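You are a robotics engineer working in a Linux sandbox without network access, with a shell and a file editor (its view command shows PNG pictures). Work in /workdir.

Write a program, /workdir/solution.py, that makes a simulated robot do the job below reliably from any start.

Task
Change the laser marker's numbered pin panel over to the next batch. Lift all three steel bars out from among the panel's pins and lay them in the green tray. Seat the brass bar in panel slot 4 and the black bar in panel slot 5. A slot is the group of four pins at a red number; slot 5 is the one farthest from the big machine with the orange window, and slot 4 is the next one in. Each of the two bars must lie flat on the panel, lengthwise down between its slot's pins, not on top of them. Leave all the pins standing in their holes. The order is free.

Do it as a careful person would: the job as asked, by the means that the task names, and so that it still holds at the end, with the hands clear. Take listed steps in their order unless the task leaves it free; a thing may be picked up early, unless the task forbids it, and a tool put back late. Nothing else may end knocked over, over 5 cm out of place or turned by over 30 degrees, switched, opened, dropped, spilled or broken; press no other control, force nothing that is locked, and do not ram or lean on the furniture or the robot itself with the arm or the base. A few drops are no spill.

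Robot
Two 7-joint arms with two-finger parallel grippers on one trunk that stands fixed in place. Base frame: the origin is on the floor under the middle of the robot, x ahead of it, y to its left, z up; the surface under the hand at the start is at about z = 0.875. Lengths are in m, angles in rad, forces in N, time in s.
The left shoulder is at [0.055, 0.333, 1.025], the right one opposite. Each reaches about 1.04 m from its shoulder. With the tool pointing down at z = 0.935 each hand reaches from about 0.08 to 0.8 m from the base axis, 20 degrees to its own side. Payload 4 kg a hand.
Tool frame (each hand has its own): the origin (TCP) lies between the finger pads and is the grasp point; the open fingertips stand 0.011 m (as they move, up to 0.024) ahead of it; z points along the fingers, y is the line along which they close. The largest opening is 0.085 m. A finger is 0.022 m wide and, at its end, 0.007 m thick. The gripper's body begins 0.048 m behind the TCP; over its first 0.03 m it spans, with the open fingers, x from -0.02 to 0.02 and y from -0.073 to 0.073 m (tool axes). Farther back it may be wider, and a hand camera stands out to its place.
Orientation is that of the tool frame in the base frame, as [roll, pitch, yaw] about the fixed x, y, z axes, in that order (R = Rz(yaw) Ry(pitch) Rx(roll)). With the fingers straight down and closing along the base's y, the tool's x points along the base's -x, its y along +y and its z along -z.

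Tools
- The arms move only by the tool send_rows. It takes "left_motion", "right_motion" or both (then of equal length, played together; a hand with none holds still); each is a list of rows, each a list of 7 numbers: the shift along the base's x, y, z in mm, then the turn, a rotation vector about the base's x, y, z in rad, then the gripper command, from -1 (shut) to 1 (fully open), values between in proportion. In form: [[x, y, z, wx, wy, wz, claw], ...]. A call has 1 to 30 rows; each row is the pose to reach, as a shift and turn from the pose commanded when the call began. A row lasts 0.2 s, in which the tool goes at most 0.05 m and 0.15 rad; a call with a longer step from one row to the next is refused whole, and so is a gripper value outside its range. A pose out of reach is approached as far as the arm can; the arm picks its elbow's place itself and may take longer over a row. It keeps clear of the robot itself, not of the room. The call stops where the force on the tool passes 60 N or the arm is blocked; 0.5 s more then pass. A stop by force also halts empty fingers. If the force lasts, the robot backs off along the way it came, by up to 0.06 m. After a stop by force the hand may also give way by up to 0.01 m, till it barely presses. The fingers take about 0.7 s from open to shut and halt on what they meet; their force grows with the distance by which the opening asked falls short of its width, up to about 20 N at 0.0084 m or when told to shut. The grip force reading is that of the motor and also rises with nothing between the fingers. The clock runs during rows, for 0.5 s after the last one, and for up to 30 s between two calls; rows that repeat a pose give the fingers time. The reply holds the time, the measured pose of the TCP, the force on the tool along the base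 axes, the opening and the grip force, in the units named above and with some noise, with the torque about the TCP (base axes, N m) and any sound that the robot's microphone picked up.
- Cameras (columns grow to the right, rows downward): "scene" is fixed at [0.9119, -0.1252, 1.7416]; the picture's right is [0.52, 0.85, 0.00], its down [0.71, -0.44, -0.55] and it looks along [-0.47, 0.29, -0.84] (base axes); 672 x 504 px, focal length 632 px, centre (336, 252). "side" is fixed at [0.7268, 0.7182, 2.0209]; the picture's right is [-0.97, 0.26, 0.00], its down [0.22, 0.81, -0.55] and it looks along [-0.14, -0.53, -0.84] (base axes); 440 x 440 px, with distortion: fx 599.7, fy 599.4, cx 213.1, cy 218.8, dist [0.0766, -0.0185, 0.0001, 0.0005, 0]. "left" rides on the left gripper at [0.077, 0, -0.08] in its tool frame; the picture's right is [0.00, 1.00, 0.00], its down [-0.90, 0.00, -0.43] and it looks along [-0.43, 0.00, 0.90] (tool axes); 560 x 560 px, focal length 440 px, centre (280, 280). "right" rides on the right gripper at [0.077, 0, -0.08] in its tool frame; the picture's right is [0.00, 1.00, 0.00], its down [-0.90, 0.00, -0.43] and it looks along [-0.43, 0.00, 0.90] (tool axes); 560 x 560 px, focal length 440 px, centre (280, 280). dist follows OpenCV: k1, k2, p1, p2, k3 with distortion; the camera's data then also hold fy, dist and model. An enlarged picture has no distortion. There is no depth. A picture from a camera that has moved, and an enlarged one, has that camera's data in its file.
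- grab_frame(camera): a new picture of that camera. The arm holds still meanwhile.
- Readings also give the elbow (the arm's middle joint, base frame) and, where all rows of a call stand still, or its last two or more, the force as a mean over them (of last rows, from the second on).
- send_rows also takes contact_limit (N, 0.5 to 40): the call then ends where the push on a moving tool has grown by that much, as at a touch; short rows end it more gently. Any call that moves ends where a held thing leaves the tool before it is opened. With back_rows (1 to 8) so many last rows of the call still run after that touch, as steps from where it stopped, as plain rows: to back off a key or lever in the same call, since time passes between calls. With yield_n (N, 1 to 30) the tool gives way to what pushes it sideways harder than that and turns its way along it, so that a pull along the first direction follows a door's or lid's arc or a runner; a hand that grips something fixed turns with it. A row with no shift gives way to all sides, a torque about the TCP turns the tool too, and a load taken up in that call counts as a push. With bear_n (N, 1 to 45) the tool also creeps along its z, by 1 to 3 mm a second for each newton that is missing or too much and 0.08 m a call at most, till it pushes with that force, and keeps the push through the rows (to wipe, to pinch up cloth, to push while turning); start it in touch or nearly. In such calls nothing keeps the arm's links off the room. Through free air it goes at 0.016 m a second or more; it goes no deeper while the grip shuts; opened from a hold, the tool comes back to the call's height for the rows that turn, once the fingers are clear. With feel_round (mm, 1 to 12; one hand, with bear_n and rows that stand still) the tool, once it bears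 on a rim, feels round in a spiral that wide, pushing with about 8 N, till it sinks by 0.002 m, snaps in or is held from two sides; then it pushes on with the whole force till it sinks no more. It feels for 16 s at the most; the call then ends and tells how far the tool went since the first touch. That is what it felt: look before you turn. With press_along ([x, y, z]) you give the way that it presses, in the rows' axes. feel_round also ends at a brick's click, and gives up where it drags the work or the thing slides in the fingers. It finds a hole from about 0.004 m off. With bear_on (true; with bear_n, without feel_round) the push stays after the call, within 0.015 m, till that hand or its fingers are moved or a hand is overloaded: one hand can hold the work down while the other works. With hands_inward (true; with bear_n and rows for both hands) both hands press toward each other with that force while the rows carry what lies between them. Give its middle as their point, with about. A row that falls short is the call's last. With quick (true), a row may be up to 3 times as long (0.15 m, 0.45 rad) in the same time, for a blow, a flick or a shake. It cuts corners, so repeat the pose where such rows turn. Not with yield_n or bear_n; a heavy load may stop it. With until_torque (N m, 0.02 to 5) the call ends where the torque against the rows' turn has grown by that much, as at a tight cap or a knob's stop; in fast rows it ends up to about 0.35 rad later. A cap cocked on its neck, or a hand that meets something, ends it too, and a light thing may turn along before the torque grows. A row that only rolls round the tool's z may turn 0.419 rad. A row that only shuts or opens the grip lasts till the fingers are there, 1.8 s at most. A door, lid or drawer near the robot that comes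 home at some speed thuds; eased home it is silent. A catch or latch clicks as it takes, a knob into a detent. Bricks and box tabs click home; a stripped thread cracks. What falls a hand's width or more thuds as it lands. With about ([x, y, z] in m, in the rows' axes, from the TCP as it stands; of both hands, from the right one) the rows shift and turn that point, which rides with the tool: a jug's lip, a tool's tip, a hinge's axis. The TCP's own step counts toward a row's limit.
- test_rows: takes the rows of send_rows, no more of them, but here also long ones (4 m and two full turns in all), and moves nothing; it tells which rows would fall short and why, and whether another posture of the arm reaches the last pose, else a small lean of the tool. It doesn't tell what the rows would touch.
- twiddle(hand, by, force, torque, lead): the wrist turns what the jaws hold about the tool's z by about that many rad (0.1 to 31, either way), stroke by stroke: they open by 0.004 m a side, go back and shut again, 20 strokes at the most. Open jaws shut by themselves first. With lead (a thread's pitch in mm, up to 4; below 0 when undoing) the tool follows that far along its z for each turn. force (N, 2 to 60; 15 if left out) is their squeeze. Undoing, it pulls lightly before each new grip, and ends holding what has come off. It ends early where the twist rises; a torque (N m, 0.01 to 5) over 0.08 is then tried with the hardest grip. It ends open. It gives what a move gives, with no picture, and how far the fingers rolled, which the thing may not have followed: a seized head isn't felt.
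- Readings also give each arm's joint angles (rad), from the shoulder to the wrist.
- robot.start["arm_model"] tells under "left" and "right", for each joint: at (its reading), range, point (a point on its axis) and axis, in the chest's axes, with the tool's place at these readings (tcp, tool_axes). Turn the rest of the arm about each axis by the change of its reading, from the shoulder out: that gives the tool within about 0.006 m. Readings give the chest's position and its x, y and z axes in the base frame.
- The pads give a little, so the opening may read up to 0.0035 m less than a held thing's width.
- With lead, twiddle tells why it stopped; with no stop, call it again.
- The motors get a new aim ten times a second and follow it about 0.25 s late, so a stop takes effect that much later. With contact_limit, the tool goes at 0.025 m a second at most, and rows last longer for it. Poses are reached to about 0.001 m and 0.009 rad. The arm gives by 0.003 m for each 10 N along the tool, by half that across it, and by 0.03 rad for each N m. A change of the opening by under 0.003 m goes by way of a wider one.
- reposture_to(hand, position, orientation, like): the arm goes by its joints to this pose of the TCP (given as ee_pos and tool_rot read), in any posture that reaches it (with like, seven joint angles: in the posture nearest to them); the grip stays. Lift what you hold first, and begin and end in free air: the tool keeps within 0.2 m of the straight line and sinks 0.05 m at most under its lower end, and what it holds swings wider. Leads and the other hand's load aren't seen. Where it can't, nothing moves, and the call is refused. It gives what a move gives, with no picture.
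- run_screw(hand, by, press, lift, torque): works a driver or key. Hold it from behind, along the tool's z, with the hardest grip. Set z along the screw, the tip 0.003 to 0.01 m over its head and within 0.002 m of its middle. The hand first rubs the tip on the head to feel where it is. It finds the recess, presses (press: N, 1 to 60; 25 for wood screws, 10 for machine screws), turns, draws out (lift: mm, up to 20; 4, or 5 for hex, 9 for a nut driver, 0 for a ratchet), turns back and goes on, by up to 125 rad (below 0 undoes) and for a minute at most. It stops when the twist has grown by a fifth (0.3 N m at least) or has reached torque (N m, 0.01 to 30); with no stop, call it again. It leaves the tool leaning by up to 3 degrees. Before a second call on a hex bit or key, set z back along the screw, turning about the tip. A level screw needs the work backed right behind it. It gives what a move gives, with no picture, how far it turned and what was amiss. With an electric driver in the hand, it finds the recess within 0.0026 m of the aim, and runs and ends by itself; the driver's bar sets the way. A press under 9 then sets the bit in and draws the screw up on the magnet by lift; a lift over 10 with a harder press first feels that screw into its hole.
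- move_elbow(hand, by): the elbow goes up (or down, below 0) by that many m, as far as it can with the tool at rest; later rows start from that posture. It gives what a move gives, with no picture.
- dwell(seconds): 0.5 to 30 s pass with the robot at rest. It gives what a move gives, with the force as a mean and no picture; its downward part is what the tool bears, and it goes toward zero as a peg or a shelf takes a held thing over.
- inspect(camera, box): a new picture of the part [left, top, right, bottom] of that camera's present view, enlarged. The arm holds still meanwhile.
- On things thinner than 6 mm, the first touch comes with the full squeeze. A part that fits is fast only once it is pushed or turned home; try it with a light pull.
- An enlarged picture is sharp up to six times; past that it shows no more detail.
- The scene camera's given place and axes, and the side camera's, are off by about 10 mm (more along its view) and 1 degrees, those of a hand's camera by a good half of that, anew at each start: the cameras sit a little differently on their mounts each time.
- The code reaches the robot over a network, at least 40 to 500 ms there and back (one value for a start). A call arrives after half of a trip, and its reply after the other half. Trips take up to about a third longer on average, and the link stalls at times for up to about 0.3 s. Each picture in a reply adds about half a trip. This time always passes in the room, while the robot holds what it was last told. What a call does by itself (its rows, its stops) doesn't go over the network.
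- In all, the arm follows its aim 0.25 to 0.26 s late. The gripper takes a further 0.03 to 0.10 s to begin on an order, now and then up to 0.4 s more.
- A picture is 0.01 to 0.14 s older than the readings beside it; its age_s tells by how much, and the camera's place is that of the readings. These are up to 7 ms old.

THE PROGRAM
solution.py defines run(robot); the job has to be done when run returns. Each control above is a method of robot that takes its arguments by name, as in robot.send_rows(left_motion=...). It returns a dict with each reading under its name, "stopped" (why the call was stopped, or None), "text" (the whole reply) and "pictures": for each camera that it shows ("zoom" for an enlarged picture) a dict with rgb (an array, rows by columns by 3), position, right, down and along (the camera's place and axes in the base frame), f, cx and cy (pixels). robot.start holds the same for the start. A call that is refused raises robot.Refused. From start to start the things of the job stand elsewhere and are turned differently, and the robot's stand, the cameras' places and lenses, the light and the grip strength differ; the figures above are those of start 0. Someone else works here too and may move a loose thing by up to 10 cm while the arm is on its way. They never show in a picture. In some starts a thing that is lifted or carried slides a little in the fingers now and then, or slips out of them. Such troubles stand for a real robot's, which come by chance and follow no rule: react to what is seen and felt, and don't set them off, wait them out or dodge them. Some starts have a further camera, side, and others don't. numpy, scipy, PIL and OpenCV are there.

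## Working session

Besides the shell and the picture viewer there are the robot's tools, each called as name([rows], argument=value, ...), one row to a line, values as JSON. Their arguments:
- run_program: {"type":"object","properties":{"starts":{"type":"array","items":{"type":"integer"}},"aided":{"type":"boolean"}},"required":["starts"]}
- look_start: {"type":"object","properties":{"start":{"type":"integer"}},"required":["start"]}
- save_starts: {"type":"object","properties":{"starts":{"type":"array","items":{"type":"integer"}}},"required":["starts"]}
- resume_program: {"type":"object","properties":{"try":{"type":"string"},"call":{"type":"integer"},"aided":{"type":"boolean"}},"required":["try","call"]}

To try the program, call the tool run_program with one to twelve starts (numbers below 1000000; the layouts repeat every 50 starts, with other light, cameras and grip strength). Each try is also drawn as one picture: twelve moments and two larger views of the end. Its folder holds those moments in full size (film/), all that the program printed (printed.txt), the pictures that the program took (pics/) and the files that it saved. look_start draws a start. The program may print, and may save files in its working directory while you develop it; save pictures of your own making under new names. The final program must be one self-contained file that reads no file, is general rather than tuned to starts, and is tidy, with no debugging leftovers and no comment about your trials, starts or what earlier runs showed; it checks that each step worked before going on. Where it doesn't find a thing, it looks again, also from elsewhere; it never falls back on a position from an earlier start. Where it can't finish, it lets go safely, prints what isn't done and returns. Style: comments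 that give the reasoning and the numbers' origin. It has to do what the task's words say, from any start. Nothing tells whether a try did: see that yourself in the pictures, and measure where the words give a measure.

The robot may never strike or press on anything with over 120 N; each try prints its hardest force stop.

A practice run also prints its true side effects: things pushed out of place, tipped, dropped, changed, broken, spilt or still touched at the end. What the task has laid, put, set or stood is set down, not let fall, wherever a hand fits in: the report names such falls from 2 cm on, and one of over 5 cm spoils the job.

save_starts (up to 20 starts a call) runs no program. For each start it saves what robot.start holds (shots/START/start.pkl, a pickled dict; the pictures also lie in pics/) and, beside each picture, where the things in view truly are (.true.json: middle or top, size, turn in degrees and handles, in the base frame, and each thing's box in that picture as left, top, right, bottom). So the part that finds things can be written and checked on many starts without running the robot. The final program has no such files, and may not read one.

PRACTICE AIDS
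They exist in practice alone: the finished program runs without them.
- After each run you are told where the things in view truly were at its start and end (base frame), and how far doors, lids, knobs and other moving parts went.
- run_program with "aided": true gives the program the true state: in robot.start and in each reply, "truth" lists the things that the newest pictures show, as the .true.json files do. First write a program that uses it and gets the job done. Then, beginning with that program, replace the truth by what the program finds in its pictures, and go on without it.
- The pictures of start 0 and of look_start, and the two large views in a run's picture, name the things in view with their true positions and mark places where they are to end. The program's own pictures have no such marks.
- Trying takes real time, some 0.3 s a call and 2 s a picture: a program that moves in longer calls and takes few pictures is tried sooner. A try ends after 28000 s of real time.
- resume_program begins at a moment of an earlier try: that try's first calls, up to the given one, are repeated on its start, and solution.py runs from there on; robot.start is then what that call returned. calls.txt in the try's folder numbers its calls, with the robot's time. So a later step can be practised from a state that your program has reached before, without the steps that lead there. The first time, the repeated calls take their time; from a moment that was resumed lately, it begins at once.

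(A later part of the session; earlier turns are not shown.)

```bash
cd /workdir && ls && wc -l src/* && cat src/00_head.py src/10_geometry.py src/20_camera.py
```

```text
build.sh
dev
lib.py
m1.png
m2.png
pics
runs
shots
solution.py
src
start0
summ.py
   65 src/00_head.py
  128 src/10_geometry.py
   60 src/20_camera.py
  119 src/30_panel.py
  210 src/40_things.py
  122 src/50_arm.py
  310 src/60_plan.py
  416 src/70_job.py
 1430 total
"""Change the laser marker's pin panel over to the next batch.

The right hand's camera finds the panel by its holes and red numbers, which also calibrates
that camera, and then the tray and the five bars. Each bar is taken by its sides, carried low
and set down by touch: steel in the tray, brass in slot 4, black in slot 5. Every step is
checked. After one that failed, and at the end, the whole station is surveyed anew.
"""
import contextlib
import itertools
from typing import NamedTuple

import cv2
import numpy as np
from scipy.optimize import least_squares
from scipy.spatial.transform import Rotation

UP = np.array([0.0, 0.0, 1.0])
DEG = np.pi / 180

# The hand, in tool axes.
TIP = 0.0247                                # nearly shut fingertips, found by touch
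CORNER = np.array([-0.011, 0.0, TIP])       # their lowest corner when the hand leans
CAMERA = np.array([0.077, 0.0, -0.08])
CAMERA_LEAN = np.arcsin(0.43)               # at this lean the camera looks straight down
WIDEST = 0.085

# The right arm, from the robot's arm model.
SHOULDER = np.array([0.06, -0.33, 1.025])
WRIST = 0.3095                              # from the wrist joint to the TCP
STRETCH = (0.33, 0.728)                     # shoulder to wrist; the links add up to 0.735
HEADINGS = (-55 * DEG, 140 * DEG)           # well within the last joint's range

# The parts, as measured in calibrated pictures.
BAR_LENGTH, BAR_WIDTH, BAR_THICKNESS = 0.070, 0.013, 0.006
BAR_AREA = (-BAR_LENGTH / 2, BAR_LENGTH / 2, -BAR_WIDTH / 2, BAR_WIDTH / 2)
TRAY_AREA = (-0.095, 0.095, -0.050, 0.050)
TRAY_HEIGHT, TRAY_WALL = 0.012, 0.004       # the floor is as thick as the wall

# The station's shape, measured the same way, in the panel's frame: the origin is on the
# panel in the middle of slot 3, x runs along the slots away from their red numbers, and
# y points to slot 5. Where the station stands is found anew in every run.
SLOT_PITCH = 0.07155
SLOTS = {n: np.array([0.0, (n - 3) * SLOT_PITCH, 0.0]) for n in range(1, 6)}
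PINS = np.array([slot + [x, y, 0] for slot in SLOTS.values()
                 for x in (-0.0262, 0.0262) for y in (-0.0107, 0.0107)])
PIN_RADIUS, PIN_HEIGHT = 0.003, 0.009
HOLES = np.array([slot + [x, y, 0] for slot in SLOTS.values()
                  for x in (-0.1358, -0.0817) for y in (-0.0107, 0.0107)])
SCREWS = np.array([[-0.1448, -0.1098, 0], [-0.1448, -0.0015, 0], [-0.1448, 0.1068, 0],
                   [0.0328, -0.1098, 0], [0.0328, 0.1068, 0]])
NUMBERS = np.array([slot + [-0.0587, -0.0014, 0] for slot in SLOTS.values()])
PANEL_AREA, PANEL_CORNER = (-0.171, 0.062, -0.178, 0.175), 0.030
PANEL_HEIGHT = 0.087                        # above the table
TABLE_AREA = (-0.515, 0.070, -0.228, 0.220)
PLATE = 0.002                               # the thickness of the round plate on the table
KNOB, KNOB_RADIUS = np.array([-0.379, -0.142, 0.004 - PANEL_HEIGHT]), 0.018
MACHINE_Y = -0.36                           # beyond its low ledge the machine rises
TABLE_Z = 0.875                             # from the task; only a first guess

# The job.
COUNTS = {"steel": 3, "brass": 1, "black": 1}
GOAL_SLOTS = {"brass": 4, "black": 5}
TRAVEL = 0.032                              # over panel or table; clears pins, knob and bars
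HOVER = 0.025                               # over a floor; clears a bar on its narrow side
TOUCH = 3.0                                 # N; three times the force sensor's noise


# ---------------------------------------------------------------- geometry

def ahead(heading):
    """The level unit vector of a heading."""
    return np.array([np.cos(heading), np.sin(heading), 0.0])


def wrap(angle, period=2 * np.pi):
    return (angle + period / 2) % period - period / 2


def at_height(point, z):
    return np.array([point[0], point[1], z])


def level_distance(a, b):
    return float(np.hypot(a[0] - b[0], a[1] - b[1]))


def inside(points, area, margin=0.0):
    """Whether points lie in area = (x min, x max, y min, y max), shrunk by margin."""
    x, y = points[..., 0], points[..., 1]
    return ((x > area[0] + margin) & (x < area[1] - margin)
            & (y > area[2] + margin) & (y < area[3] - margin))


def outline(area, heights, spacing, radius=0.0):
    """Points round an area with corners of that radius, once at each height."""
    x0, x1, y0, y1 = np.add(area, [radius, -radius, radius, -radius])
    corners = np.array([[x1, y1], [x0, y1], [x0, y0], [x1, y0]])
    ring = []
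    for k, corner in enumerate(corners):
        turns = np.linspace(k, k + 1, int(2 * radius / spacing) + 2) * np.pi / 2
        arc = corner + radius * np.column_stack([np.cos(turns), np.sin(turns)])
        side = corners[(k + 1) % 4] - corner
        steps = np.linspace(0, 1, int(np.linalg.norm(side) / spacing) + 2)
        ring += [arc, arc[-1] + steps[:, None] * side]
    ring = np.vstack(ring)
    return np.vstack([np.column_stack([ring, np.full(len(ring), z)]) for z in heights])


def box_corners(box):
    """The eight corners of box = (x min, x max, y min, y max, z min, z max)."""
    return np.array(list(itertools.product(*np.reshape(box, (3, 2)))))


class Frame:
    """A level frame in the base frame: x along its heading, z up."""

    def __init__(self, origin, heading):
        self.origin = np.array(origin, float)
        self.heading = float(heading)
        self.axes = np.column_stack([ahead(heading), ahead(heading + np.pi / 2), UP])

    def to_base(self, points):
        return np.asarray(points, float) @ self.axes.T + self.origin

    def to_local(self, points):
        return (np.asarray(points, float) - self.origin) @ self.axes

    def moved(self, shift, turn=0.0):
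        """The frame shifted along its own axes, then turned."""
        return Frame(self.to_base(shift), self.heading + turn)

    def lines_up(self, other, distance, turn):
        """Whether two bars on these frames would lie alike, either end first."""
        return (level_distance(self.origin, other.origin) < distance
                and abs(wrap(self.heading - other.heading, np.pi)) < turn)


def tip_reach(opening):
    """How far the fingertips stand ahead of the TCP. They swing on links of 57.5 mm,
    which gives the data sheet's 11 mm when open and TIP when nearly shut."""
    link = 0.0575
    return TIP - link + np.sqrt(link ** 2 - (opening / 2 - 0.0057) ** 2)


def hand_boxes(opening):
    """The hand as boxes in tool axes, for y >= 0 (it is symmetric). Fingers and body
    follow the data sheet; the rest is measured in side views of the hand."""
    half, tip = opening / 2, tip_reach(opening)
    return np.array([
        [-0.011, 0.011, half, half + 0.007, tip - 0.008, tip],             # fingertip
        [-0.011, 0.011, half, half + 0.013, tip - 0.038, tip - 0.008],     # finger
        [-0.014, 0.014, half, half + 0.020, tip - 0.046, tip - 0.038],     # its root
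        [-0.016, 0.016, half, half + 0.036, tip - 0.068, tip - 0.046],     # its links
        [-0.020, 0.020, 0.0, 0.065 + 0.1 * opening, -0.090, -0.048],       # body
        [-0.046, 0.046, 0.0, 0.046, -0.320, -0.075],                       # wrist
        [-0.062, -0.030, 0.0, 0.022, -0.110, -0.068],                      # plug housing
        [0.040, 0.112, 0.0, 0.022, -0.122, -0.070],                        # camera
        [0.040, 0.098, 0.0, 0.048, -0.182, -0.138]])                       # wrist sensor


class Pose(NamedTuple):
    """A pose of the hand. The fingers close level and at right angles to the heading;
    they lean from straight down towards the heading, with the camera on the upper side.
    point is where their lowest corners meet when they are shut."""
    point: np.ndarray
    heading: float
    lean: float

    @property
    def axes(self):
        forward = ahead(self.heading)
        x = np.cos(self.lean) * forward + np.sin(self.lean) * UP
        z = np.sin(self.lean) * forward - np.cos(self.lean) * UP
        return np.column_stack([x, ahead(self.heading - np.pi / 2), z])

    @property
    def tcp(self):
        return self.point - self.axes @ CORNER

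    def shifted(self, shift):
        return self._replace(point=self.point + shift)

    def at(self, z):
        return self._replace(point=at_height(self.point, z))

    def towards(self, other, share):
        return Pose(*(a + share * (b - a) for a, b in zip(self, other)))


def camera_pose(place, heading, lean):
    """The pose that puts the hand camera at a place."""
    axes = Pose(place, heading, lean).axes
    return Pose(place + axes @ (CORNER - CAMERA), heading, lean)


# ---------------------------------------------------------------- pictures

class View:
    """A picture from the hand camera. mount is how the camera really sits against its
    given place: a shift and a rotation vector, both in the camera's axes."""

    def __init__(self, picture, opening, mount):
        self.rgb = np.asarray(picture["rgb"], np.float32)
        self.focal = picture["f"]
        self.centre = np.array([picture["cx"], picture["cy"]]) - 0.5    # as pixel indices
        self.given_place = np.array(picture["position"], float)
        self.given_axes = np.column_stack([picture[k] for k in ("right", "down", "along")])
        self.set_mount(mount)
        self.free = np.ones(self.rgb.shape[:2], np.float32)     # 0 where something is in the way
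        sin, cos = np.sin(CAMERA_LEAN), np.cos(CAMERA_LEAN)
        camera_in_tool = np.array([[0, -cos, -sin], [1, 0, 0], [0, -sin, cos]])
        for finger, side in itertools.product(hand_boxes(opening)[:4], (1, -1)):
            corners = (box_corners(finger) * [1, side, 1] - CAMERA) @ camera_in_tool
            self.hide(self.given_place + corners @ self.given_axes.T)

    def set_mount(self, mount):
        self.place = self.given_place + self.given_axes @ mount[:3]
        self.axes = self.given_axes @ Rotation.from_rotvec(mount[3:]).as_matrix()

    def project(self, points):
        seen = (points - self.place) @ self.axes
        return seen[..., :2] / np.maximum(seen[..., 2:], 1e-3) * self.focal + self.centre

    def on_level(self, pixels, z):
        """Where the rays through these pixels meet the height z."""
        flat = (np.reshape(pixels, (-1, 2)) - self.centre) / self.focal
        rays = np.column_stack([flat, np.ones(len(flat))]) @ self.axes.T
        return self.place + rays * (z - self.place[2]) / np.minimum(rays[:, 2:], -1e-3)

    def hide(self, corners):
        """Leave out what a body with these corners covers, and 5 px round it."""
        if np.all((corners - self.place) @ self.axes[:, 2] > 0.02):
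            hull = cv2.convexHull(self.project(corners).astype(np.int32))
            cv2.fillConvexPoly(self.free, hull, 0)
            cv2.polylines(self.free, [hull], True, 0, 10)

    def from_above(self, image, frame, area, scale):
        """An image of this view redrawn on a frame's level, as if seen from straight
        above: columns along x, rows along y, scale metres a pixel."""
        size = [int(round((area[k + 1] - area[k]) / scale)) + 1 for k in (0, 2)]
        first = frame.to_base([area[0], area[2], 0]) - self.place
        seen = self.axes.T @ np.column_stack([frame.axes[:, :2] * scale, first])
        lens = np.array([[self.focal, 0, self.centre[0]], [0, self.focal, self.centre[1]],
                         [0, 0, 1]])
        return cv2.warpPerspective(image, lens @ seen, size,
                                   flags=cv2.INTER_LINEAR | cv2.WARP_INVERSE_MAP)

    def shows(self, points):
        """Which of the points are in the picture and not behind a finger."""
        column, row = np.round(self.project(points)).astype(int).T
        rows, columns = self.free.shape
        within = (column >= 4) & (column < columns - 4) & (row >= 4) & (row < rows - 4)
        return within & (self.free[row % rows, column % columns] > 0)
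```

```bash
cd /workdir && cat src/30_panel.py src/40_things.py
```

```text
# ---------------------------------------------------------------- finding the panel

def dark_spots(view):
    """The centres of small round dark spots, in pixels. The panel's empty holes stay
    under 0.3 of their surroundings' brightness in any light, unlike its shiny pins."""
    grey = view.rgb.mean(axis=2)
    wider_than_a_hole = cv2.getStructuringElement(cv2.MORPH_ELLIPSE, (31, 31))
    ground = cv2.morphologyEx(cv2.GaussianBlur(grey, (0, 0), 1), cv2.MORPH_CLOSE,
                              wider_than_a_hole)
    ratio = grey / np.maximum(ground, 1)
    count, labels, stats, _ = cv2.connectedComponentsWithStats((ratio < 0.6).astype(np.uint8))
    spots = []
    for label in range(1, count):
        # A 6 mm hole is 4 to 25 px across from 0.6 to 0.1 m, and a disc fills 0.79 of its box.
        x, y, width, height, size = stats[label]
        if not 8 <= size <= 500 or max(width, height) > 1.7 * min(width, height):
            continue
        if size < 0.6 * width * height or min(x, y) < 3:
            continue
        window = np.s_[y - 2:y + height + 2, x - 2:x + width + 2]
        if ratio[window].shape != (height + 4, width + 4) or view.free[window].min() < 1:
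            continue
        # Weighting the blurred rim by its darkness gives the centre to about 0.1 px.
        blob = cv2.dilate((labels[window] == label).astype(np.uint8), np.ones((3, 3), np.uint8))
        weight = np.clip((0.8 - ratio[window]) / 0.4, 0, 1) * blob
        rows, columns = np.mgrid[window]
        spots.append([np.average(columns, weights=weight), np.average(rows, weights=weight)])
    return np.reshape(spots, (-1, 2))


def red_discs(view):
    """The centres of red patches, in pixels. Glare pales the numbers' discs to pink, so
    redness counts from 0.12 above the picture's own colour cast."""
    red, green, _ = cv2.GaussianBlur(view.rgb, (0, 0), 1).transpose(2, 0, 1)
    redness = (red - green) / (red + 10)
    mask = (redness > np.median(redness) + 0.12).astype(np.uint8)
    contours, _ = cv2.findContours(mask, cv2.RETR_EXTERNAL, cv2.CHAIN_APPROX_NONE)
    circles = [cv2.minEnclosingCircle(c)[0] for c in contours if cv2.contourArea(c) > 100]
    return np.reshape(circles, (-1, 2))


def nearest(points, others):
    """For each point the index of the nearest of the others, and how far off that is."""
    if len(others) == 0:
        return np.zeros(len(points), int), np.full(len(points), np.inf)
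    distances = np.linalg.norm(points[:, None, :2] - others[None, :, :2], axis=2)
    return distances.argmin(axis=1), distances.min(axis=1)


def match_panel(view, z, expected=None):
    """Lay the panel's pattern over the spots of a view. Returns the panel's frame, the
    holes that were seen and their pixels, or None. The pattern repeats from slot to slot,
    so without an expected frame nearly all of it has to be in view."""
    pixels = dark_spots(view)
    spots, discs = view.on_level(pixels, z), view.on_level(red_discs(view), z)
    # Any two spots as far apart as a pair of holes may be any such pair. The tolerances
    # allow for a height that is only guessed, and stay well under the pair's 21 mm.
    pair = HOLES[1] - HOLES[0]
    best, best_score = None, 0
    for first, second in itertools.permutations(spots, 2):
        if abs(level_distance(first, second) - pair[1]) > 0.003:
            continue
        heading = np.arctan2(*(second - first)[1::-1]) - np.pi / 2
        for hole in HOLES[::2]:
            frame = Frame(first - Frame([0, 0, 0], heading).to_base(hole), heading)
            if expected is not None and (level_distance(frame.origin, expected.origin) > 0.03
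                                         or abs(wrap(heading - expected.heading)) > 10 * DEG):
                continue
            score = ((nearest(frame.to_base(np.vstack([HOLES, SCREWS])), spots)[1] < 0.006).sum()
                     + 2 * (nearest(frame.to_base(NUMBERS), discs)[1] < 0.008).sum())
            if score > best_score:
                best, best_score = frame, score
    if best is None:
        return None
    # One pair gives the heading only roughly: refit it to all the holes that matched.
    for _ in range(2):
        index, distance = nearest(best.to_base(HOLES), spots)
        seen = distance < 0.007
        if seen.sum() < 4:
            return None
        model, found = HOLES[seen], spots[index[seen]]
        as_complex = [(p - p.mean(axis=0)) @ [1, 1j, 0] for p in (model, found)]
        heading = np.angle(np.vdot(*as_complex))
        best = Frame((found - Frame([0, 0, 0], heading).to_base(model)).mean(axis=0), heading)
    # 17 holes can't be had from four slots' worth of the pattern.
    numbers = (nearest(best.to_base(NUMBERS), discs)[1] < 0.008).sum()
    if numbers < 1 or seen.sum() < (17 if expected is None else 4):
        return None
    return best, model, pixels[index[seen]]


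def calibrate(sightings, panel):
    """Fit the camera's mount and the panel's frame to (view, holes, pixels) taken from
    different sides. Returns both and the median error in pixels."""
    def errors(values):
        frame = Frame(values[6:9], values[9])
        parts = []
        for view, holes, pixels in sightings:
            view.set_mount(values[:6])
            parts.append((view.project(frame.to_base(holes)) - pixels).ravel())
        # The mount is known to about 6 mm and 0.01 rad: a weak pull keeps the fit sane.
        return np.concatenate(parts + [values[:6] / 0.02])

    first = np.r_[np.zeros(6), panel.origin, panel.heading]
    values = least_squares(errors, first, loss="soft_l1", f_scale=0.5, x_scale=0.001).x
    return values[:6], Frame(values[6:9], values[9]), np.median(np.abs(errors(values)[:-6]))


def empty_holes(view, places):
    """At which of the places a hole is seen with no pin in it. That is only told from
    within 17 degrees of straight above, since a pin's side may be as dark as a hole."""
    rays = places - view.place
    steep = np.hypot(rays[:, 0], rays[:, 1]) < -np.tan(17 * DEG) * rays[:, 2]
    grey = cv2.GaussianBlur(view.rgb.mean(axis=2), (0, 0), 2)
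    column, row = np.clip(np.round(view.project(places)).astype(int), 0, len(grey) - 1).T
    white = np.percentile(grey, 80)         # the panel fills most of the picture
    return steep & view.shows(places) & (grey[row, column] < 0.2 * white)


# ---------------------------------------------------------------- finding bars and tray

# Flat bars in plain view rate 0.3 to 0.5, and those on their narrow side less. Rims, shadows
# and rows of pins reach 0.23 from afar, but stay under 0.2 from close above.
FAINT_RATING, CLOSE_RATING, SURE_RATING = 0.16, 0.20, 0.27
FREE_TABLE = (TABLE_AREA[0], PANEL_AREA[0] + 0.005, *TABLE_AREA[2:])
TRAY_RANGE = np.add(TABLE_AREA, [-0.08, 0.08, -0.08, 0.08])     # it may overhang the table


class Bar(NamedTuple):
    kind: str           # "steel", "brass" or "black"
    frame: Frame        # under its middle, on what it lies on; x runs along the bar
    rating: float       # how clearly it was seen, up to 1


def sweep(image, rate, turns):
    """rate(image) rates each pixel as the middle of a thing that lies along the
    rows. Try it at all turns; returns each pixel's best rating and the turn for that."""
    size = np.array(image.shape[1::-1])
    best, best_turn = np.full(size[::-1], -1, np.float32), np.zeros(size[::-1])
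    for turn in turns:
        warp = cv2.getRotationMatrix2D(tuple(size / 2), turn / DEG, 1)
        turned_size = (np.abs(warp[:, :2]) @ size).astype(int)
        warp[:, 2] += (turned_size - size) // 2
        rating = rate(cv2.warpAffine(image, warp, tuple(turned_size)))
        rating = cv2.warpAffine(rating, warp, tuple(size),
                                flags=cv2.INTER_LINEAR | cv2.WARP_INVERSE_MAP)
        best_turn[rating > best] = turn
        best = np.maximum(best, rating)
    return best, best_turn


def pixel_places(image, area, scale):
    """For each pixel of a top view of the area, its place on the level."""
    rows, columns = np.indices(image.shape)
    return np.dstack([area[0] + columns * scale, area[2] + rows * scale, 0 * rows])


def peak(ratings, turns, level, area, scale):
    """The frame on the level that a sweep rated best, and its rating."""
    row, column = np.unravel_index(ratings.argmax(), ratings.shape)
    origin = level.to_base([area[0] + column * scale, area[2] + row * scale, 0])
    return Frame(origin, level.heading + turns[row, column]), float(ratings[row, column])


def fine_detail(view, level, area, scale, masked):
    """A top view of the steps in brightness and colour. Taking a blurred copy off the
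    picture's logarithm removes the light's strength and soft shadows; the 12 that is
    added first keeps the grain of dark parts small."""
    logs = np.log(view.rgb + 12)
    fine = cv2.GaussianBlur(logs, (0, 0), 0.6) - cv2.GaussianBlur(logs, (0, 0), 2.5)
    if masked:
        fine *= cv2.GaussianBlur(view.free, (0, 0), 1.5)[..., None]
    return cv2.pyrDown(view.from_above(fine, level, area, scale / 2))


def edges_along_rows(detail, run, pixel):
    """How clearly each place lies on an edge along the rows, from 0 to 1. Steel mirrors the
    room and may be darker or lighter than its ground, so only the size of a step counts.
    Averaging over run removes the grain; both run and a camera pixel are in rows."""
    smooth = cv2.blur(detail, (int(run) | 1, 1))
    mean_of_colours = np.full((1, 3), 1 / 3)
    along, across = (cv2.transform(cv2.Sobel(smooth, -1, *order, ksize=1) ** 2, mean_of_colours)
                     for order in ((1, 0), (0, 1)))
    # A change of 1.8 % over two pixels counts half, so that grain stays below; so does a
    # step that runs 14 degrees askew, or that has half the strength of another close by.
    nearby = cv2.dilate(across, np.ones((2 * int(3 * pixel) + 1, 1), np.uint8))
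    return across / (across + (0.018 / max(pixel, 1)) ** 2 + 16 * along + nearby / 4)


def sweep_for_bars(view, level, area, scale, turns, masked=True):
    """Rate the places on a level as the middle of a bar's upper face: two long edges that
    end together, and an edge across at the ends. Seen aslant, or lying on its narrow
    side, a bar shows other widths than its own; lying higher, it looks longer."""
    pixel = (view.place[2] - level.origin[2]) / view.focal / scale

    def window(length, width):
        return int(round(length / scale)) | 1, int(round(width / scale)) | 1

    def mean(image, length, width):
        return cv2.blur(image, window(length, width))

    def either_side(image, distance, axis):
        return [np.roll(image, sign * int(round(distance / scale)), axis) for sign in (1, -1)]

    def rate(detail):
        # The runs are a tenth of a bar's length, and half of its thickness.
        sides = edges_along_rows(detail, 0.007 / scale, pixel)
        ends = edges_along_rows(cv2.transpose(detail), 0.003 / scale, pixel).T
        ends = cv2.GaussianBlur(ends, (0, 0), 0.0007 / scale)
        # Each third of an edge has to show, within 1 mm of its line and best right on it.
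        thirds = mean(sides, 0.022, 0)
        loose = cv2.dilate(thirds, np.ones(window(0, 0.002)[::-1], np.uint8))
        thirds = 0.8 * loose + 0.2 * thirds
        edge = np.minimum(thirds, np.minimum(*either_side(thirds, 0.023, 1)))
        # An edge that goes on 15 mm beyond the ends belongs to something longer.
        edge -= sum(either_side(loose, 0.050, 1)) / 2
        ratings = []
        for widths in ([BAR_THICKNESS], [0.010, BAR_WIDTH, 0.016]):
            # Lying 6 or 12 mm higher, a bar looks 4 or 8 % longer from 0.16 m; that is rarer.
            end = mean(ends, 0, widths[0] - 0.002)
            end = np.max([weight * sum(either_side(end, BAR_LENGTH / 2 * size, 1))
                          for size, weight in ((1, 1), (1.04, 0.8), (1.08, 0.65))], axis=0)
            both = np.max([np.minimum(*either_side(edge, w / 2, 0)) for w in widths], axis=0)
            # Between its edges a bar is plain.
            clutter = mean(sides, 0.060, widths[0] - 0.006)
            ratings.append(np.sqrt(np.maximum(both * end / 2, 0)) - clutter / 2)
        return np.maximum(*ratings)

    return sweep(fine_detail(view, level, area, scale, masked), rate, turns)


def measure_bar(view, expected, masked=True):
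    """The frame of the bar within 8 mm and 8 degrees of an expected one, or None."""
    level = expected.moved(BAR_THICKNESS * UP)
    area, scale = (-0.055, 0.055, -0.022, 0.022), 0.00025
    ratings, turns = sweep_for_bars(view, level, area, scale, np.arange(-8, 8.1, 0.5) * DEG, masked)
    ratings[np.linalg.norm(pixel_places(ratings, area, scale), axis=2) > 0.008] = 0
    frame, rating = peak(ratings, turns, level, area, scale)
    return frame.moved(-BAR_THICKNESS * UP) if rating > CLOSE_RATING else None


def kind_of(view, face):
    """A bar's kind by its upper face, against the white of table and panel, and whether
    that is certain. Brass shows at most 0.7 as much blue as red, unless glare bleaches it.
    Glare lifts black to 0.44 of white; steel falls to 0.46 where it mirrors nothing bright.
    The kind is None for the tray's green."""
    strip = view.from_above(view.rgb, face, (-0.03, 0.03, -0.002, 0.002), 0.001)
    colour = np.median(strip.reshape(-1, 3), axis=0)
    red, green, blue = colour / np.percentile(view.rgb.reshape(-1, 3), 80, axis=0)
    if green > 1.3 * red:
        return None, True
    if blue < 0.8 * red:
        return "brass", True
    return "black" if green < 0.45 else "steel", colour[0] < 250 and not 0.36 < green < 0.5


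def find_bars(view, floor, area):
    """The bars that lie in an area of a floor."""
    level, scale = floor.moved(BAR_THICKNESS * UP), 0.001
    border = BAR_LENGTH / 2 + 0.010
    area = np.add(area, [-border, border, -border, border])
    ratings, turns = sweep_for_bars(view, level, area, scale, np.arange(0, 180, 5) * DEG)
    places = pixel_places(ratings, area, scale)
    ratings[~inside(places, area, border)] = 0
    bars = []
    while ratings.max() > FAINT_RATING:
        face, rating = peak(ratings, turns, level, area, scale)
        ratings[inside(face.to_local(level.to_base(places)), BAR_AREA, -0.004)] = 0
        # With an end behind a finger or past the picture's edge, the middle is only a guess.
        if not view.shows(face.to_base([[x, 0, 0] for x in BAR_AREA[:2]])).all():
            rating /= 2
        kind, certain = kind_of(view, face)
        if kind:
            rating = rating if certain else min(rating, SURE_RATING - 0.01)
            bars.append(Bar(kind, face.moved(-BAR_THICKNESS * UP), rating))
    return bars


def likeliest(seen, extra):
    """Each bar once, from its clearest sighting, and of each kind at most extra more than
    there are. Two bars can't lie in each other: such sightings are of the same one."""
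    def is_same(frame, other):
        along, across, _ = np.abs(other.to_local(frame.origin))
        return across < 0.010 and along < 0.050 and frame.lines_up(other, BAR_LENGTH, 20 * DEG)

    bars = []
    for bar in sorted(seen, key=lambda bar: -bar.rating):
        is_new = not any(is_same(bar.frame, other.frame) for other in bars)
        has_room = sum(other.kind == bar.kind for other in bars) < COUNTS[bar.kind] + extra
        if is_new and has_room and bar.rating > FAINT_RATING:
            bars.append(bar)
    return bars


def green_from_above(view, level, area, scale):
    """A top view that is 1 where the tray's green shows, -1 elsewhere, 0 where unseen."""
    red, green, blue = cv2.split(cv2.GaussianBlur(view.rgb, (0, 0), 1))
    # The tray's green tops its red and blue by about 0.3 of itself; the table's by 0.
    is_green = green - np.maximum(red, blue) > 0.15 * green + 3
    signed = np.where(is_green, view.free, -view.free)
    return view.from_above(signed, level, area, scale)


def find_tray(views, table):
    """The tray's frame on the table, or None. At half the tray's height its outline is
    wider than the tray by the same on all sides, so the middle comes out right."""
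    level, scale = table.moved(TRAY_HEIGHT / 2 * UP), 0.002
    green = np.sign(sum(green_from_above(view, level, TRAY_RANGE, scale) for view in views))
    # Bars that lie in the tray hide its green: close gaps of up to 20 mm.
    green[cv2.morphologyEx(green, cv2.MORPH_CLOSE, np.ones((11, 11), np.uint8)) > 0] = 1
    size = tuple(int(2 * TRAY_AREA[k] / scale) | 1 for k in (1, 3))
    ratings, turns = sweep(cv2.GaussianBlur(green, (0, 0), 2),
                           lambda image: cv2.blur(image, size), np.arange(0, 180, 1.5) * DEG)
    frame, rating = peak(ratings, turns, level, TRAY_RANGE, scale)
    # The blur leaves 0.9 for a tray in full view.
    return frame.moved(-TRAY_HEIGHT / 2 * UP) if rating > 0.7 else None


def tray_has_moved(view, table, tray):
    """Whether over 3 square cm of a view disagree with where the tray should be. The 5 to
    8 mm on either side of its outline don't count: there the rim's height misleads."""
    level, scale = table.moved(TRAY_HEIGHT / 2 * UP), 0.002
    green = green_from_above(view, level, TRAY_RANGE, scale)
    places = tray.to_local(level.to_base(pixel_places(green, TRAY_RANGE, scale)))
    wrong = ((green < -0.5) & inside(places, TRAY_AREA, 0.005)
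             | (green > 0.5) & ~inside(places, TRAY_AREA, -0.008))
    return wrong.sum() * scale ** 2 > 3e-4
```

```bash
cd /workdir && cat src/50_arm.py src/60_plan.py
```

```text
# ---------------------------------------------------------------- moving

class Setback(Exception):
    """A step did not work. The job goes on from a fresh look at the station."""


class FellShort(Setback):
    """The hand met nothing, but the arm could not take it all the way."""


def wrist_of(pose):
    return pose.tcp - WRIST * pose.axes[:, 2]


def stretch(pose):
    """How far the right arm's wrist is from its shoulder."""
    return float(np.linalg.norm(wrist_of(pose) - SHOULDER))


def within_reach(pose):
    """The pose, shifted level by as little as puts it in easy reach, well within STRETCH."""
    arm = wrist_of(pose) - SHOULDER
    level = np.hypot(arm[0], arm[1])
    length = np.clip(stretch(pose), STRETCH[0] + 0.04, STRETCH[1] - 0.015)
    wanted = np.sqrt(max(length ** 2 - arm[2] ** 2, 0.04))
    return pose.shifted(at_height(arm, 0) * (wanted / level - 1))


def path_through(poses, step, turn):
    """Poses on straight lines through the given ones, at most step and turn apart."""
    path = []
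    for start, goal in zip(poses, poses[1:]):
        angle = np.hypot(goal.heading - start.heading, goal.lean - start.lean)
        way = np.linalg.norm(goal.point - start.point) + angle * np.linalg.norm(CORNER)
        count = int(max(way / step, angle / turn)) + 1
        path += [start.towards(goal, (k + 1) / count) for k in range(count)]
    return path


class Arm:
    """One arm, with its latest readings."""

    def __init__(self, robot, side):
        self.robot, self.side = robot, side
        self.claw = 1.0
        self.pose = Pose(None, np.pi, 0.0)      # only to count the heading on from
        self._read(robot.start)

    def _read(self, reply):
        self.tcp = np.array(reply[f"{self.side}_ee_pos"])
        self.axes = Rotation.from_euler("xyz", reply[f"{self.side}_tool_rot"]).as_matrix()
        self.opening = reply[f"{self.side}_opening"]
        self.joints = reply[f"{self.side}_joint angles"]
        heading = np.arctan2(self.axes[1, 1], self.axes[0, 1]) + np.pi / 2
        heading = self.pose.heading + wrap(heading - self.pose.heading)
        lean = np.arctan2(self.axes[:, 2] @ ahead(heading), -self.axes[2, 2])
        self.pose = Pose(self.tcp + self.axes @ CORNER, heading, lean)

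    def _rows(self, path):
        rows = [np.r_[(pose.tcp - self.tcp) * 1000,
                      Rotation.from_matrix(pose.axes @ self.axes.T).as_rotvec(), self.claw]
                for pose in path]
        return {f"{self.side}_motion": np.array(rows).tolist()}

    def _send(self, path, **options):
        """Run a path in calls of 24 rows, which turn by under half a turn each. Returns
        the setback that ended it early, if any."""
        for k in range(0, len(path), 24):
            reply = self.robot.send_rows(**self._rows(path[k:k + 24]), **options)
            self._read(reply)
            if reply["stopped"]:
                return Setback(reply["stopped"])
            if any("out of reach" in key for key in reply):
                return FellShort("a pose was out of reach")
        return None

    def can_reach(self, *poses):
        path = path_through([self.pose, *poses], 0.4, 0.6)      # test rows may be long
        reply = self.robot.test_rows(**self._rows(path[:30]))
        return not any("fall short" in key for key in reply)

    def move(self, *poses, step=0.03):
        """Go through the poses, step metres a row and within the rows' limit of 0.15 rad,
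        and come to rest at the last. A long move can end some millimetres off; a short
        one then makes up for it."""
        goal = poses[-1]
        for way in (poses, [goal], [goal]):
            stop = self._send(path_through([self.pose, *way], step, 0.12) + [goal] * 2)
            if stop:
                raise stop
            if np.linalg.norm(self.pose.point - goal.point) < 0.003:
                return
        raise FellShort("the hand did not get there")

    def lower(self, goal):
        """Go down the vertical through the goal until something is touched, 10 mm below
        the goal at the latest. Returns how far above the goal that was. The arm stops 0.25 s
        late and gives 0.3 mm a newton, so rows of 2 mm add only about 8 N to the touch."""
        way = [goal.at(self.pose.point[2] - 0.001), goal.shifted(-0.010 * UP)]
        stop = self._send(path_through([self.pose, *way], 0.002, 0.03), contact_limit=TOUCH)
        if "force" not in str(stop):
            raise stop or Setback("nothing was there to touch")
        return self.pose.point[2] - goal.point[2]

    def rub(self, shift, force):
        """Slide level by a shift, bearing down on what the fingers touch."""
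        path = path_through([self.pose, self.pose.shifted(shift)], 0.002, 0.03)
        self._send(path, bear_n=force, press_along=[0, 0, -1])

    def set_opening(self, opening):
        claw = 2 * opening / WIDEST - 1
        if claw != self.claw:
            self.claw = claw
            self._send([self.pose] * 2)

    def reposture(self, pose, joints):
        """Go to a pose in the posture that is nearest to these joint angles."""
        self._read(self.robot.reposture_to(
            hand=self.side, position=pose.tcp.tolist(), like=joints,
            orientation=Rotation.from_matrix(pose.axes).as_euler("xyz").tolist()))


# ---------------------------------------------------------------- planning

class Grip(NamedTuple):
    """How the hand holds a bar."""
    turn: float         # the hand's heading against the bar's
    along: float        # from the bar's middle to the fingers
    lean: float
    width: float        # of what lies between the fingers
    opening: float      # on the way down and up

    def pose(self, frame):
        """The pose that holds a bar on this frame, the fingertips level with its underside."""
        heading = HEADINGS[0] + (frame.heading + self.turn - HEADINGS[0]) % (2 * np.pi)
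        pose = Pose(frame.to_base([self.along, 0, 0]), heading, self.lean)
        # The pads touch the bar in a triangle; this is how far its middle is from their corner.
        middle = BAR_THICKNESS * (1 / np.tan(self.lean) - np.tan(self.lean)) / 3
        return pose.shifted((TIP - tip_reach(self.width)) * pose.axes[:, 2]
                            - middle * ahead(heading))

    def frame(self, pose):
        """Where the bar is that this pose holds."""
        heading = pose.heading - self.turn
        return Frame(pose.point - self.pose(Frame([0, 0, 0], heading)).point, heading)

    def letting_go(self):
        """The same grip with the fingers just 3.5 mm off the bar on either side."""
        return self._replace(opening=self.width + 0.007)

    def boxes(self):
        """The hand with all the room that its fingers sweep, shutting on a bar's narrow side."""
        boxes = hand_boxes(self.opening)
        boxes[:4, 2] = (self.width - BAR_WIDTH + BAR_THICKNESS) / 2
        return boxes


# The best grips come first. The slots are only in reach with a lean of about 46 degrees,
# which also lets the fingers' corners in between the pins; less lean helps near the robot.
# A bar whose sides are blocked is taken by its ends.
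LEANS = (46 * DEG, 50 * DEG, 25 * DEG, 12 * DEG)
GRIPS = ([Grip(turn, along, lean, BAR_WIDTH, opening)
          for along in (0, 0.008, -0.008, 0.016, -0.016, 0.024, -0.024)
          for opening in (0.028, 0.018) for lean in LEANS for turn in (0, np.pi)]
         + [Grip(turn, 0, lean, BAR_LENGTH, 0.078)
            for lean in LEANS for turn in (np.pi / 2, -np.pi / 2)])
# Round the hand. A move ends about 0.7 mm off, and a tight spot is entered by touch.
AMPLE_ROOM, LEAST_ROOM = 0.004, 0.0015


def fixtures():
    """Points on all that stands fast, in the panel's frame."""
    pin = outline(PIN_RADIUS * np.array([-1, 1, -1, 1]), [0.003, PIN_HEIGHT], 0.004, PIN_RADIUS)
    knob = outline(KNOB_RADIUS * np.array([-1, 1, -1, 1]), [0.004, 0.016], 0.005, KNOB_RADIUS)
    panel = outline(PANEL_AREA, np.arange(0, -PANEL_HEIGHT, -0.016), 0.008, PANEL_CORNER)
    machine = [(x, MACHINE_Y, z) for x in np.arange(-0.9, 0.3, 0.03)
               for z in np.arange(-0.09, 0.4, 0.03)]
    pins = [np.unique(pin.round(5), axis=0) + place for place in PINS]
    return np.vstack([panel, *pins, knob + KNOB, machine])


def clearance(points, boxes):
    """The least distance from a set of points, or from each of a stack of sets, to boxes
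    that are mirrored in y, in the same axes."""
    points = np.where([False, True, False], np.abs(points), points)[..., None, :]
    beyond = np.maximum(np.maximum(boxes[:, ::2] - points, points - boxes[:, 1::2]), 0)
    return np.sqrt((beyond ** 2).sum(axis=-1).min(axis=(-2, -1)))


def in_range(pose):
    """Whether the right arm takes a pose with ease, its wrist well ahead of the trunk."""
    return (pose.heading < HEADINGS[1] and STRETCH[0] < stretch(pose) < STRETCH[1]
            and wrist_of(pose)[0] > 0.22)


def room_at(pose, boxes, obstacles):
    """How near the hand, given as boxes, comes to the obstacles; 0 out of range."""
    if not (in_range(pose) and in_range(pose.shifted(TRAVEL * UP))):
        return 0.0
    return clearance((obstacles - pose.tcp) @ pose.axes, boxes)


def room_for_hand(grip, frame, obstacles):
    return room_at(grip.pose(frame), grip.boxes(), obstacles)


def room_for_bar(frame, obstacles):
    return clearance(frame.to_local(obstacles), np.array([BAR_AREA + (0, 0.02)]))


def fits(grip, frame, obstacles, margin):
    return (room_for_hand(grip, frame, obstacles) > margin
            and room_for_bar(frame, obstacles) > margin)


def bar_points(frame):
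    return frame.to_base(outline(BAR_AREA, [0.002, 0.008], 0.005))


class Station:
    """What is known about the station."""

    def __init__(self, panel):
        self.panel = panel
        self.table = panel.moved(-PANEL_HEIGHT * UP)
        self.fixtures = panel.to_base(fixtures())
        self.tray = None
        self.bars = []
        self.laid = []          # the frames at which bars were set down in their goals

    def slot(self, kind):
        return self.panel.moved(SLOTS[GOAL_SLOTS[kind]])

    def on_panel(self, point):
        return point[2] > self.panel.origin[2] - 0.010

    def in_tray(self, frame, margin=0.0):
        """Whether a bar on this frame is within the tray's rim, by this margin."""
        corners = frame.to_base(box_corners(BAR_AREA + (0, 0)))
        return bool(self.tray and inside(self.tray.to_local(corners), TRAY_AREA, margin).all())

    def move_tray(self, tray):
        """Note the tray's place. If it was moved, what was laid in it has gone along."""
        old = self.tray
        if old and not old.lines_up(tray, 0.005, 4 * DEG):
            turn = wrap(tray.heading - old.heading, np.pi)
            new = Frame(tray.origin, old.heading + turn)
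            self.laid = [Frame(new.to_base(old.to_local(frame.origin)), frame.heading + turn)
                         if self.in_tray(frame) else frame for frame in self.laid]
        self.tray = tray

    def is_done(self, bar):
        """Whether a bar lies where it was laid, as far as a survey's 3 mm and 5 degrees tell.
        One that fell into its goal doesn't count: it may lie askew or on edge."""
        if not any(bar.frame.lines_up(frame, 0.007, 8 * DEG) for frame in self.laid):
            return False
        if bar.kind == "steel":
            return self.in_tray(bar.frame)
        return bar.frame.lines_up(self.slot(bar.kind), 0.006, 5 * DEG)

    def missing(self, kind):
        """How many bars of a kind are not in their goal yet."""
        return COUNTS[kind] - sum(bar.kind == kind and self.is_done(bar) for bar in self.bars)

    def pending(self):
        """The bars still to be moved, doubtful ones last. Those on the panel come first,
        to clear the slots."""
        def order(bar):
            is_doubtful, is_low = bar.rating < SURE_RATING, not self.on_panel(bar.frame.origin)
            return is_doubtful, is_low, bar.kind != "steel"

        bars = [bar for bar in self.bars if self.missing(bar.kind) and not self.is_done(bar)]
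        return sorted(bars, key=order)

    def forget(self, bar):
        self.bars = [other for other in self.bars if other is not bar]
        self.laid = [frame for frame in self.laid if not frame.lines_up(bar.frame, 0.007, 8 * DEG)]

    def obstacles(self, without=None):
        points = [self.fixtures]
        if self.tray:
            for area in (TRAY_AREA, np.add(TRAY_AREA, TRAY_WALL * np.array([1, -1, 1, -1]))):
                points.append(self.tray.to_base(outline(area, [0.006, TRAY_HEIGHT], 0.005)))
        points += [bar_points(bar.frame) for bar in self.bars if bar is not without]
        return np.vstack(points)

    def raised(self, pose):
        """The pose, lifted to where nothing of the station is in the way."""
        return pose.at(max(pose.point[2], self.panel.origin[2] + TRAVEL))

    def way(self, start, goal, grip=None):
        """The poses that lead from start to above the goal. With a grip a bar is carried,
        and like any loose part it is kept low, so that it has not far to fall."""
        high = [self.raised(start), self.raised(goal)]
        on_panel = [self.on_panel(pose.point) for pose in (start, goal)]
        if grip is None or all(on_panel):
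            return high
        low = self.table.origin[2] + TRAVEL + 0.002
        ways = [[start.at(low), goal.at(low)]]
        if any(on_panel):
            # Change height with the bar's end 25 mm off the panel's edge.
            upper, lower = (start, goal) if on_panel[0] else (goal, start)
            things = self.obstacles()[len(self.fixtures):]

            def cost(step):
                """The way's length, and more where the table under the step isn't bare."""
                length = sum(level_distance(step.point, end.point) for end in (upper, lower))
                bare = nearest(step.point[None], things)[1][0]
                over_tray = self.in_tray(grip.frame(step), -0.04)
                return length + 3 * max(0.06 - bare, 0) + 0.3 * over_tray

            steps = [grip.pose(self.table.moved([PANEL_AREA[0] - 0.060, y, 0], -grip.turn))
                     for y in np.linspace(-0.12, 0.12, 13)]
            ways = [[self.raised(upper), self.raised(step), step.at(low), lower.at(low)]
                    for step in sorted(steps, key=cost)]
            ways = [way if on_panel[0] else way[::-1] for way in ways]
        return next((way for way in ways if all(
            fits(grip, grip.frame(pose), self.fixtures, 0.008)
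            for pose in path_through(way, 0.02, 0.1))), high)


class Planner:
    """Finds grips and places for one bar, with the other things as they lie now."""

    def __init__(self, station, bar):
        self.station, self.bar = station, bar
        self.obstacles = station.obstacles(without=bar)
        self.known_places = {}

    def goal_places(self, grip):
        """The frames in its goal at which this grip can set the bar down, best first."""
        grip = grip.letting_go()
        if grip not in self.known_places:
            search = self.slot_places if self.bar.kind in GOAL_SLOTS else self.tray_places
            self.known_places[grip] = search(grip)
        return self.known_places[grip]

    def slot_places(self, grip):
        frame = self.station.slot(self.bar.kind).moved([0, 0, 0], -grip.turn)
        # The pins leave the bar only 1.2 mm a side.
        free = (grip.width == BAR_WIDTH and room_for_hand(grip, frame, self.obstacles) > 0.003
                and room_for_bar(frame, self.obstacles) > 0.0005)
        return [frame] if free else []

    def tray_places(self, grip):
        station, tray = self.station, self.station.tray
        if tray is None:
            return []

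        def cost(frame):
            """Bars lie best across the tray, and the arm is neither folded nor twisted."""
            pose = grip.pose(frame)
            return (abs(wrap(frame.heading - tray.heading - np.pi / 2, np.pi)) / (30 * DEG)
                    + abs(tray.to_local(frame.origin)[1]) / 0.03
                    + max(0.42 - stretch(pose), 0) / 0.04
                    + abs(pose.heading - 60 * DEG) / (60 * DEG))

        frames = [tray.moved([x, y, TRAY_WALL + 0.001], turn)
                  for x in np.linspace(-0.06, 0.06, 9) for y in np.linspace(-0.018, 0.018, 5)
                  for turn in np.arange(0, 360, 15) * DEG]
        # The tray's place is known to about 3 mm: keep the bar 8 mm and the hand 5 mm off.
        frames = sorted((f for f in frames if station.in_tray(f, TRAY_WALL + 0.008)), key=cost)
        free = (frame for frame in frames if fits(grip, frame, self.obstacles, 0.005))
        frames = list(itertools.islice(free, 150))
        if not frames:
            return []
        # Prefer places that leave room for the bars still to come, with 3 mm more for errors.
        # follows[j, i] says that a bar can go to place j while one lies at place i.
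        bars = np.array([bar_points(frame) for frame in frames])
        follows = np.array([np.minimum(room_for_hand(grip, frame, bars), room_for_bar(frame, bars))
                            for frame in frames]) > 0.008
        room_for = follows.any(axis=0).astype(int) + (follows @ follows & follows).any(axis=0)
        to_come = station.missing("steel") - 1
        return [frames[k] for k in np.argsort(-np.minimum(room_for, to_come), kind="stable")]

    def last_grip(self):
        """The best grip that would take the bar to its goal from a free place, or None."""
        return next((grip for grip in GRIPS if self.goal_places(grip)), None)

    def spare_places(self, grip):
        """Free places on the table, nearest first, where there is room to tip the bar over
        and to take it with its last grip. They keep a bar's length off the table's edge."""
        table, last = self.station.table, self.last_grip() or GRIPS[0]
        roomy = last._replace(opening=max(last.opening, 0.060))
        frames = [table.moved([x, y, 0.001], turn)
                  for x in np.arange(TABLE_AREA[0] + 0.07, PANEL_AREA[0] - 0.06, 0.02)
                  for y in np.arange(TABLE_AREA[2] + 0.07, TABLE_AREA[3] - 0.07, 0.02)
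                  for turn in np.arange(0, 360, 45) * DEG]
        for frame in sorted(frames, key=lambda f: level_distance(f.origin, self.bar.frame.origin)
                            + 0.02 * abs(wrap(grip.pose(f).heading - table.heading))):
            if (not self.station.in_tray(frame, -0.04) and fits(grip, frame, self.obstacles, 0.008)
                    and any(fits(roomy, frame.moved([0, 0, 0], turn), self.obstacles, 0.008)
                            for turn in (0, np.pi))):
                yield frame

    def plans(self):
        """Ways to move the bar, best first, as the grip, the place and whether that is its
        goal. Where no grip suits both ends of the way, it goes by way of a spare place."""
        room = {grip: room_for_hand(grip, self.bar.frame, self.obstacles) for grip in GRIPS}
        for least, most in ((AMPLE_ROOM, np.inf), (LEAST_ROOM, AMPLE_ROOM)):
            grips = [grip for grip in GRIPS if least < room[grip] <= most]
            for grip in grips:
                for place in self.goal_places(grip)[:2]:
                    yield grip, place, True
            for grip in grips if self.last_grip() else ():
                for place in itertools.islice(self.spare_places(grip), 2):
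                    yield grip, place, False

    def drags(self):
        """Ways to draw a bar that no grip fits to where one does, shortest first: the first
        and the last pose of the shut fingertips on its top."""
        if self.last_grip() is None:
            return
        frame, obstacles = self.bar.frame, self.obstacles
        top = frame.to_base(BAR_THICKNESS * UP)
        poses = [Pose(top, heading * DEG, lean)
                 for lean in LEANS for heading in (45, 25, 65, 5, 85, -15, 105, -35, 125)]
        for least, distance, direction in itertools.product(
                (AMPLE_ROOM, LEAST_ROOM), (0.010, 0.018, 0.026), range(0, 360, 30)):
            goal = frame.moved(distance * ahead(direction * DEG))
            if room_for_bar(goal, obstacles) < 0.002:
                continue
            if not any(room_for_hand(grip, goal, obstacles) > least for grip in GRIPS):
                continue
            for start in poses:
                end = start.shifted(goal.origin - frame.origin)
                if all(room_at(start.towards(end, share), hand_boxes(0.0), obstacles) > 0.001
                       for share in (0, 0.5, 1)):
                    yield start, end
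                    break
```

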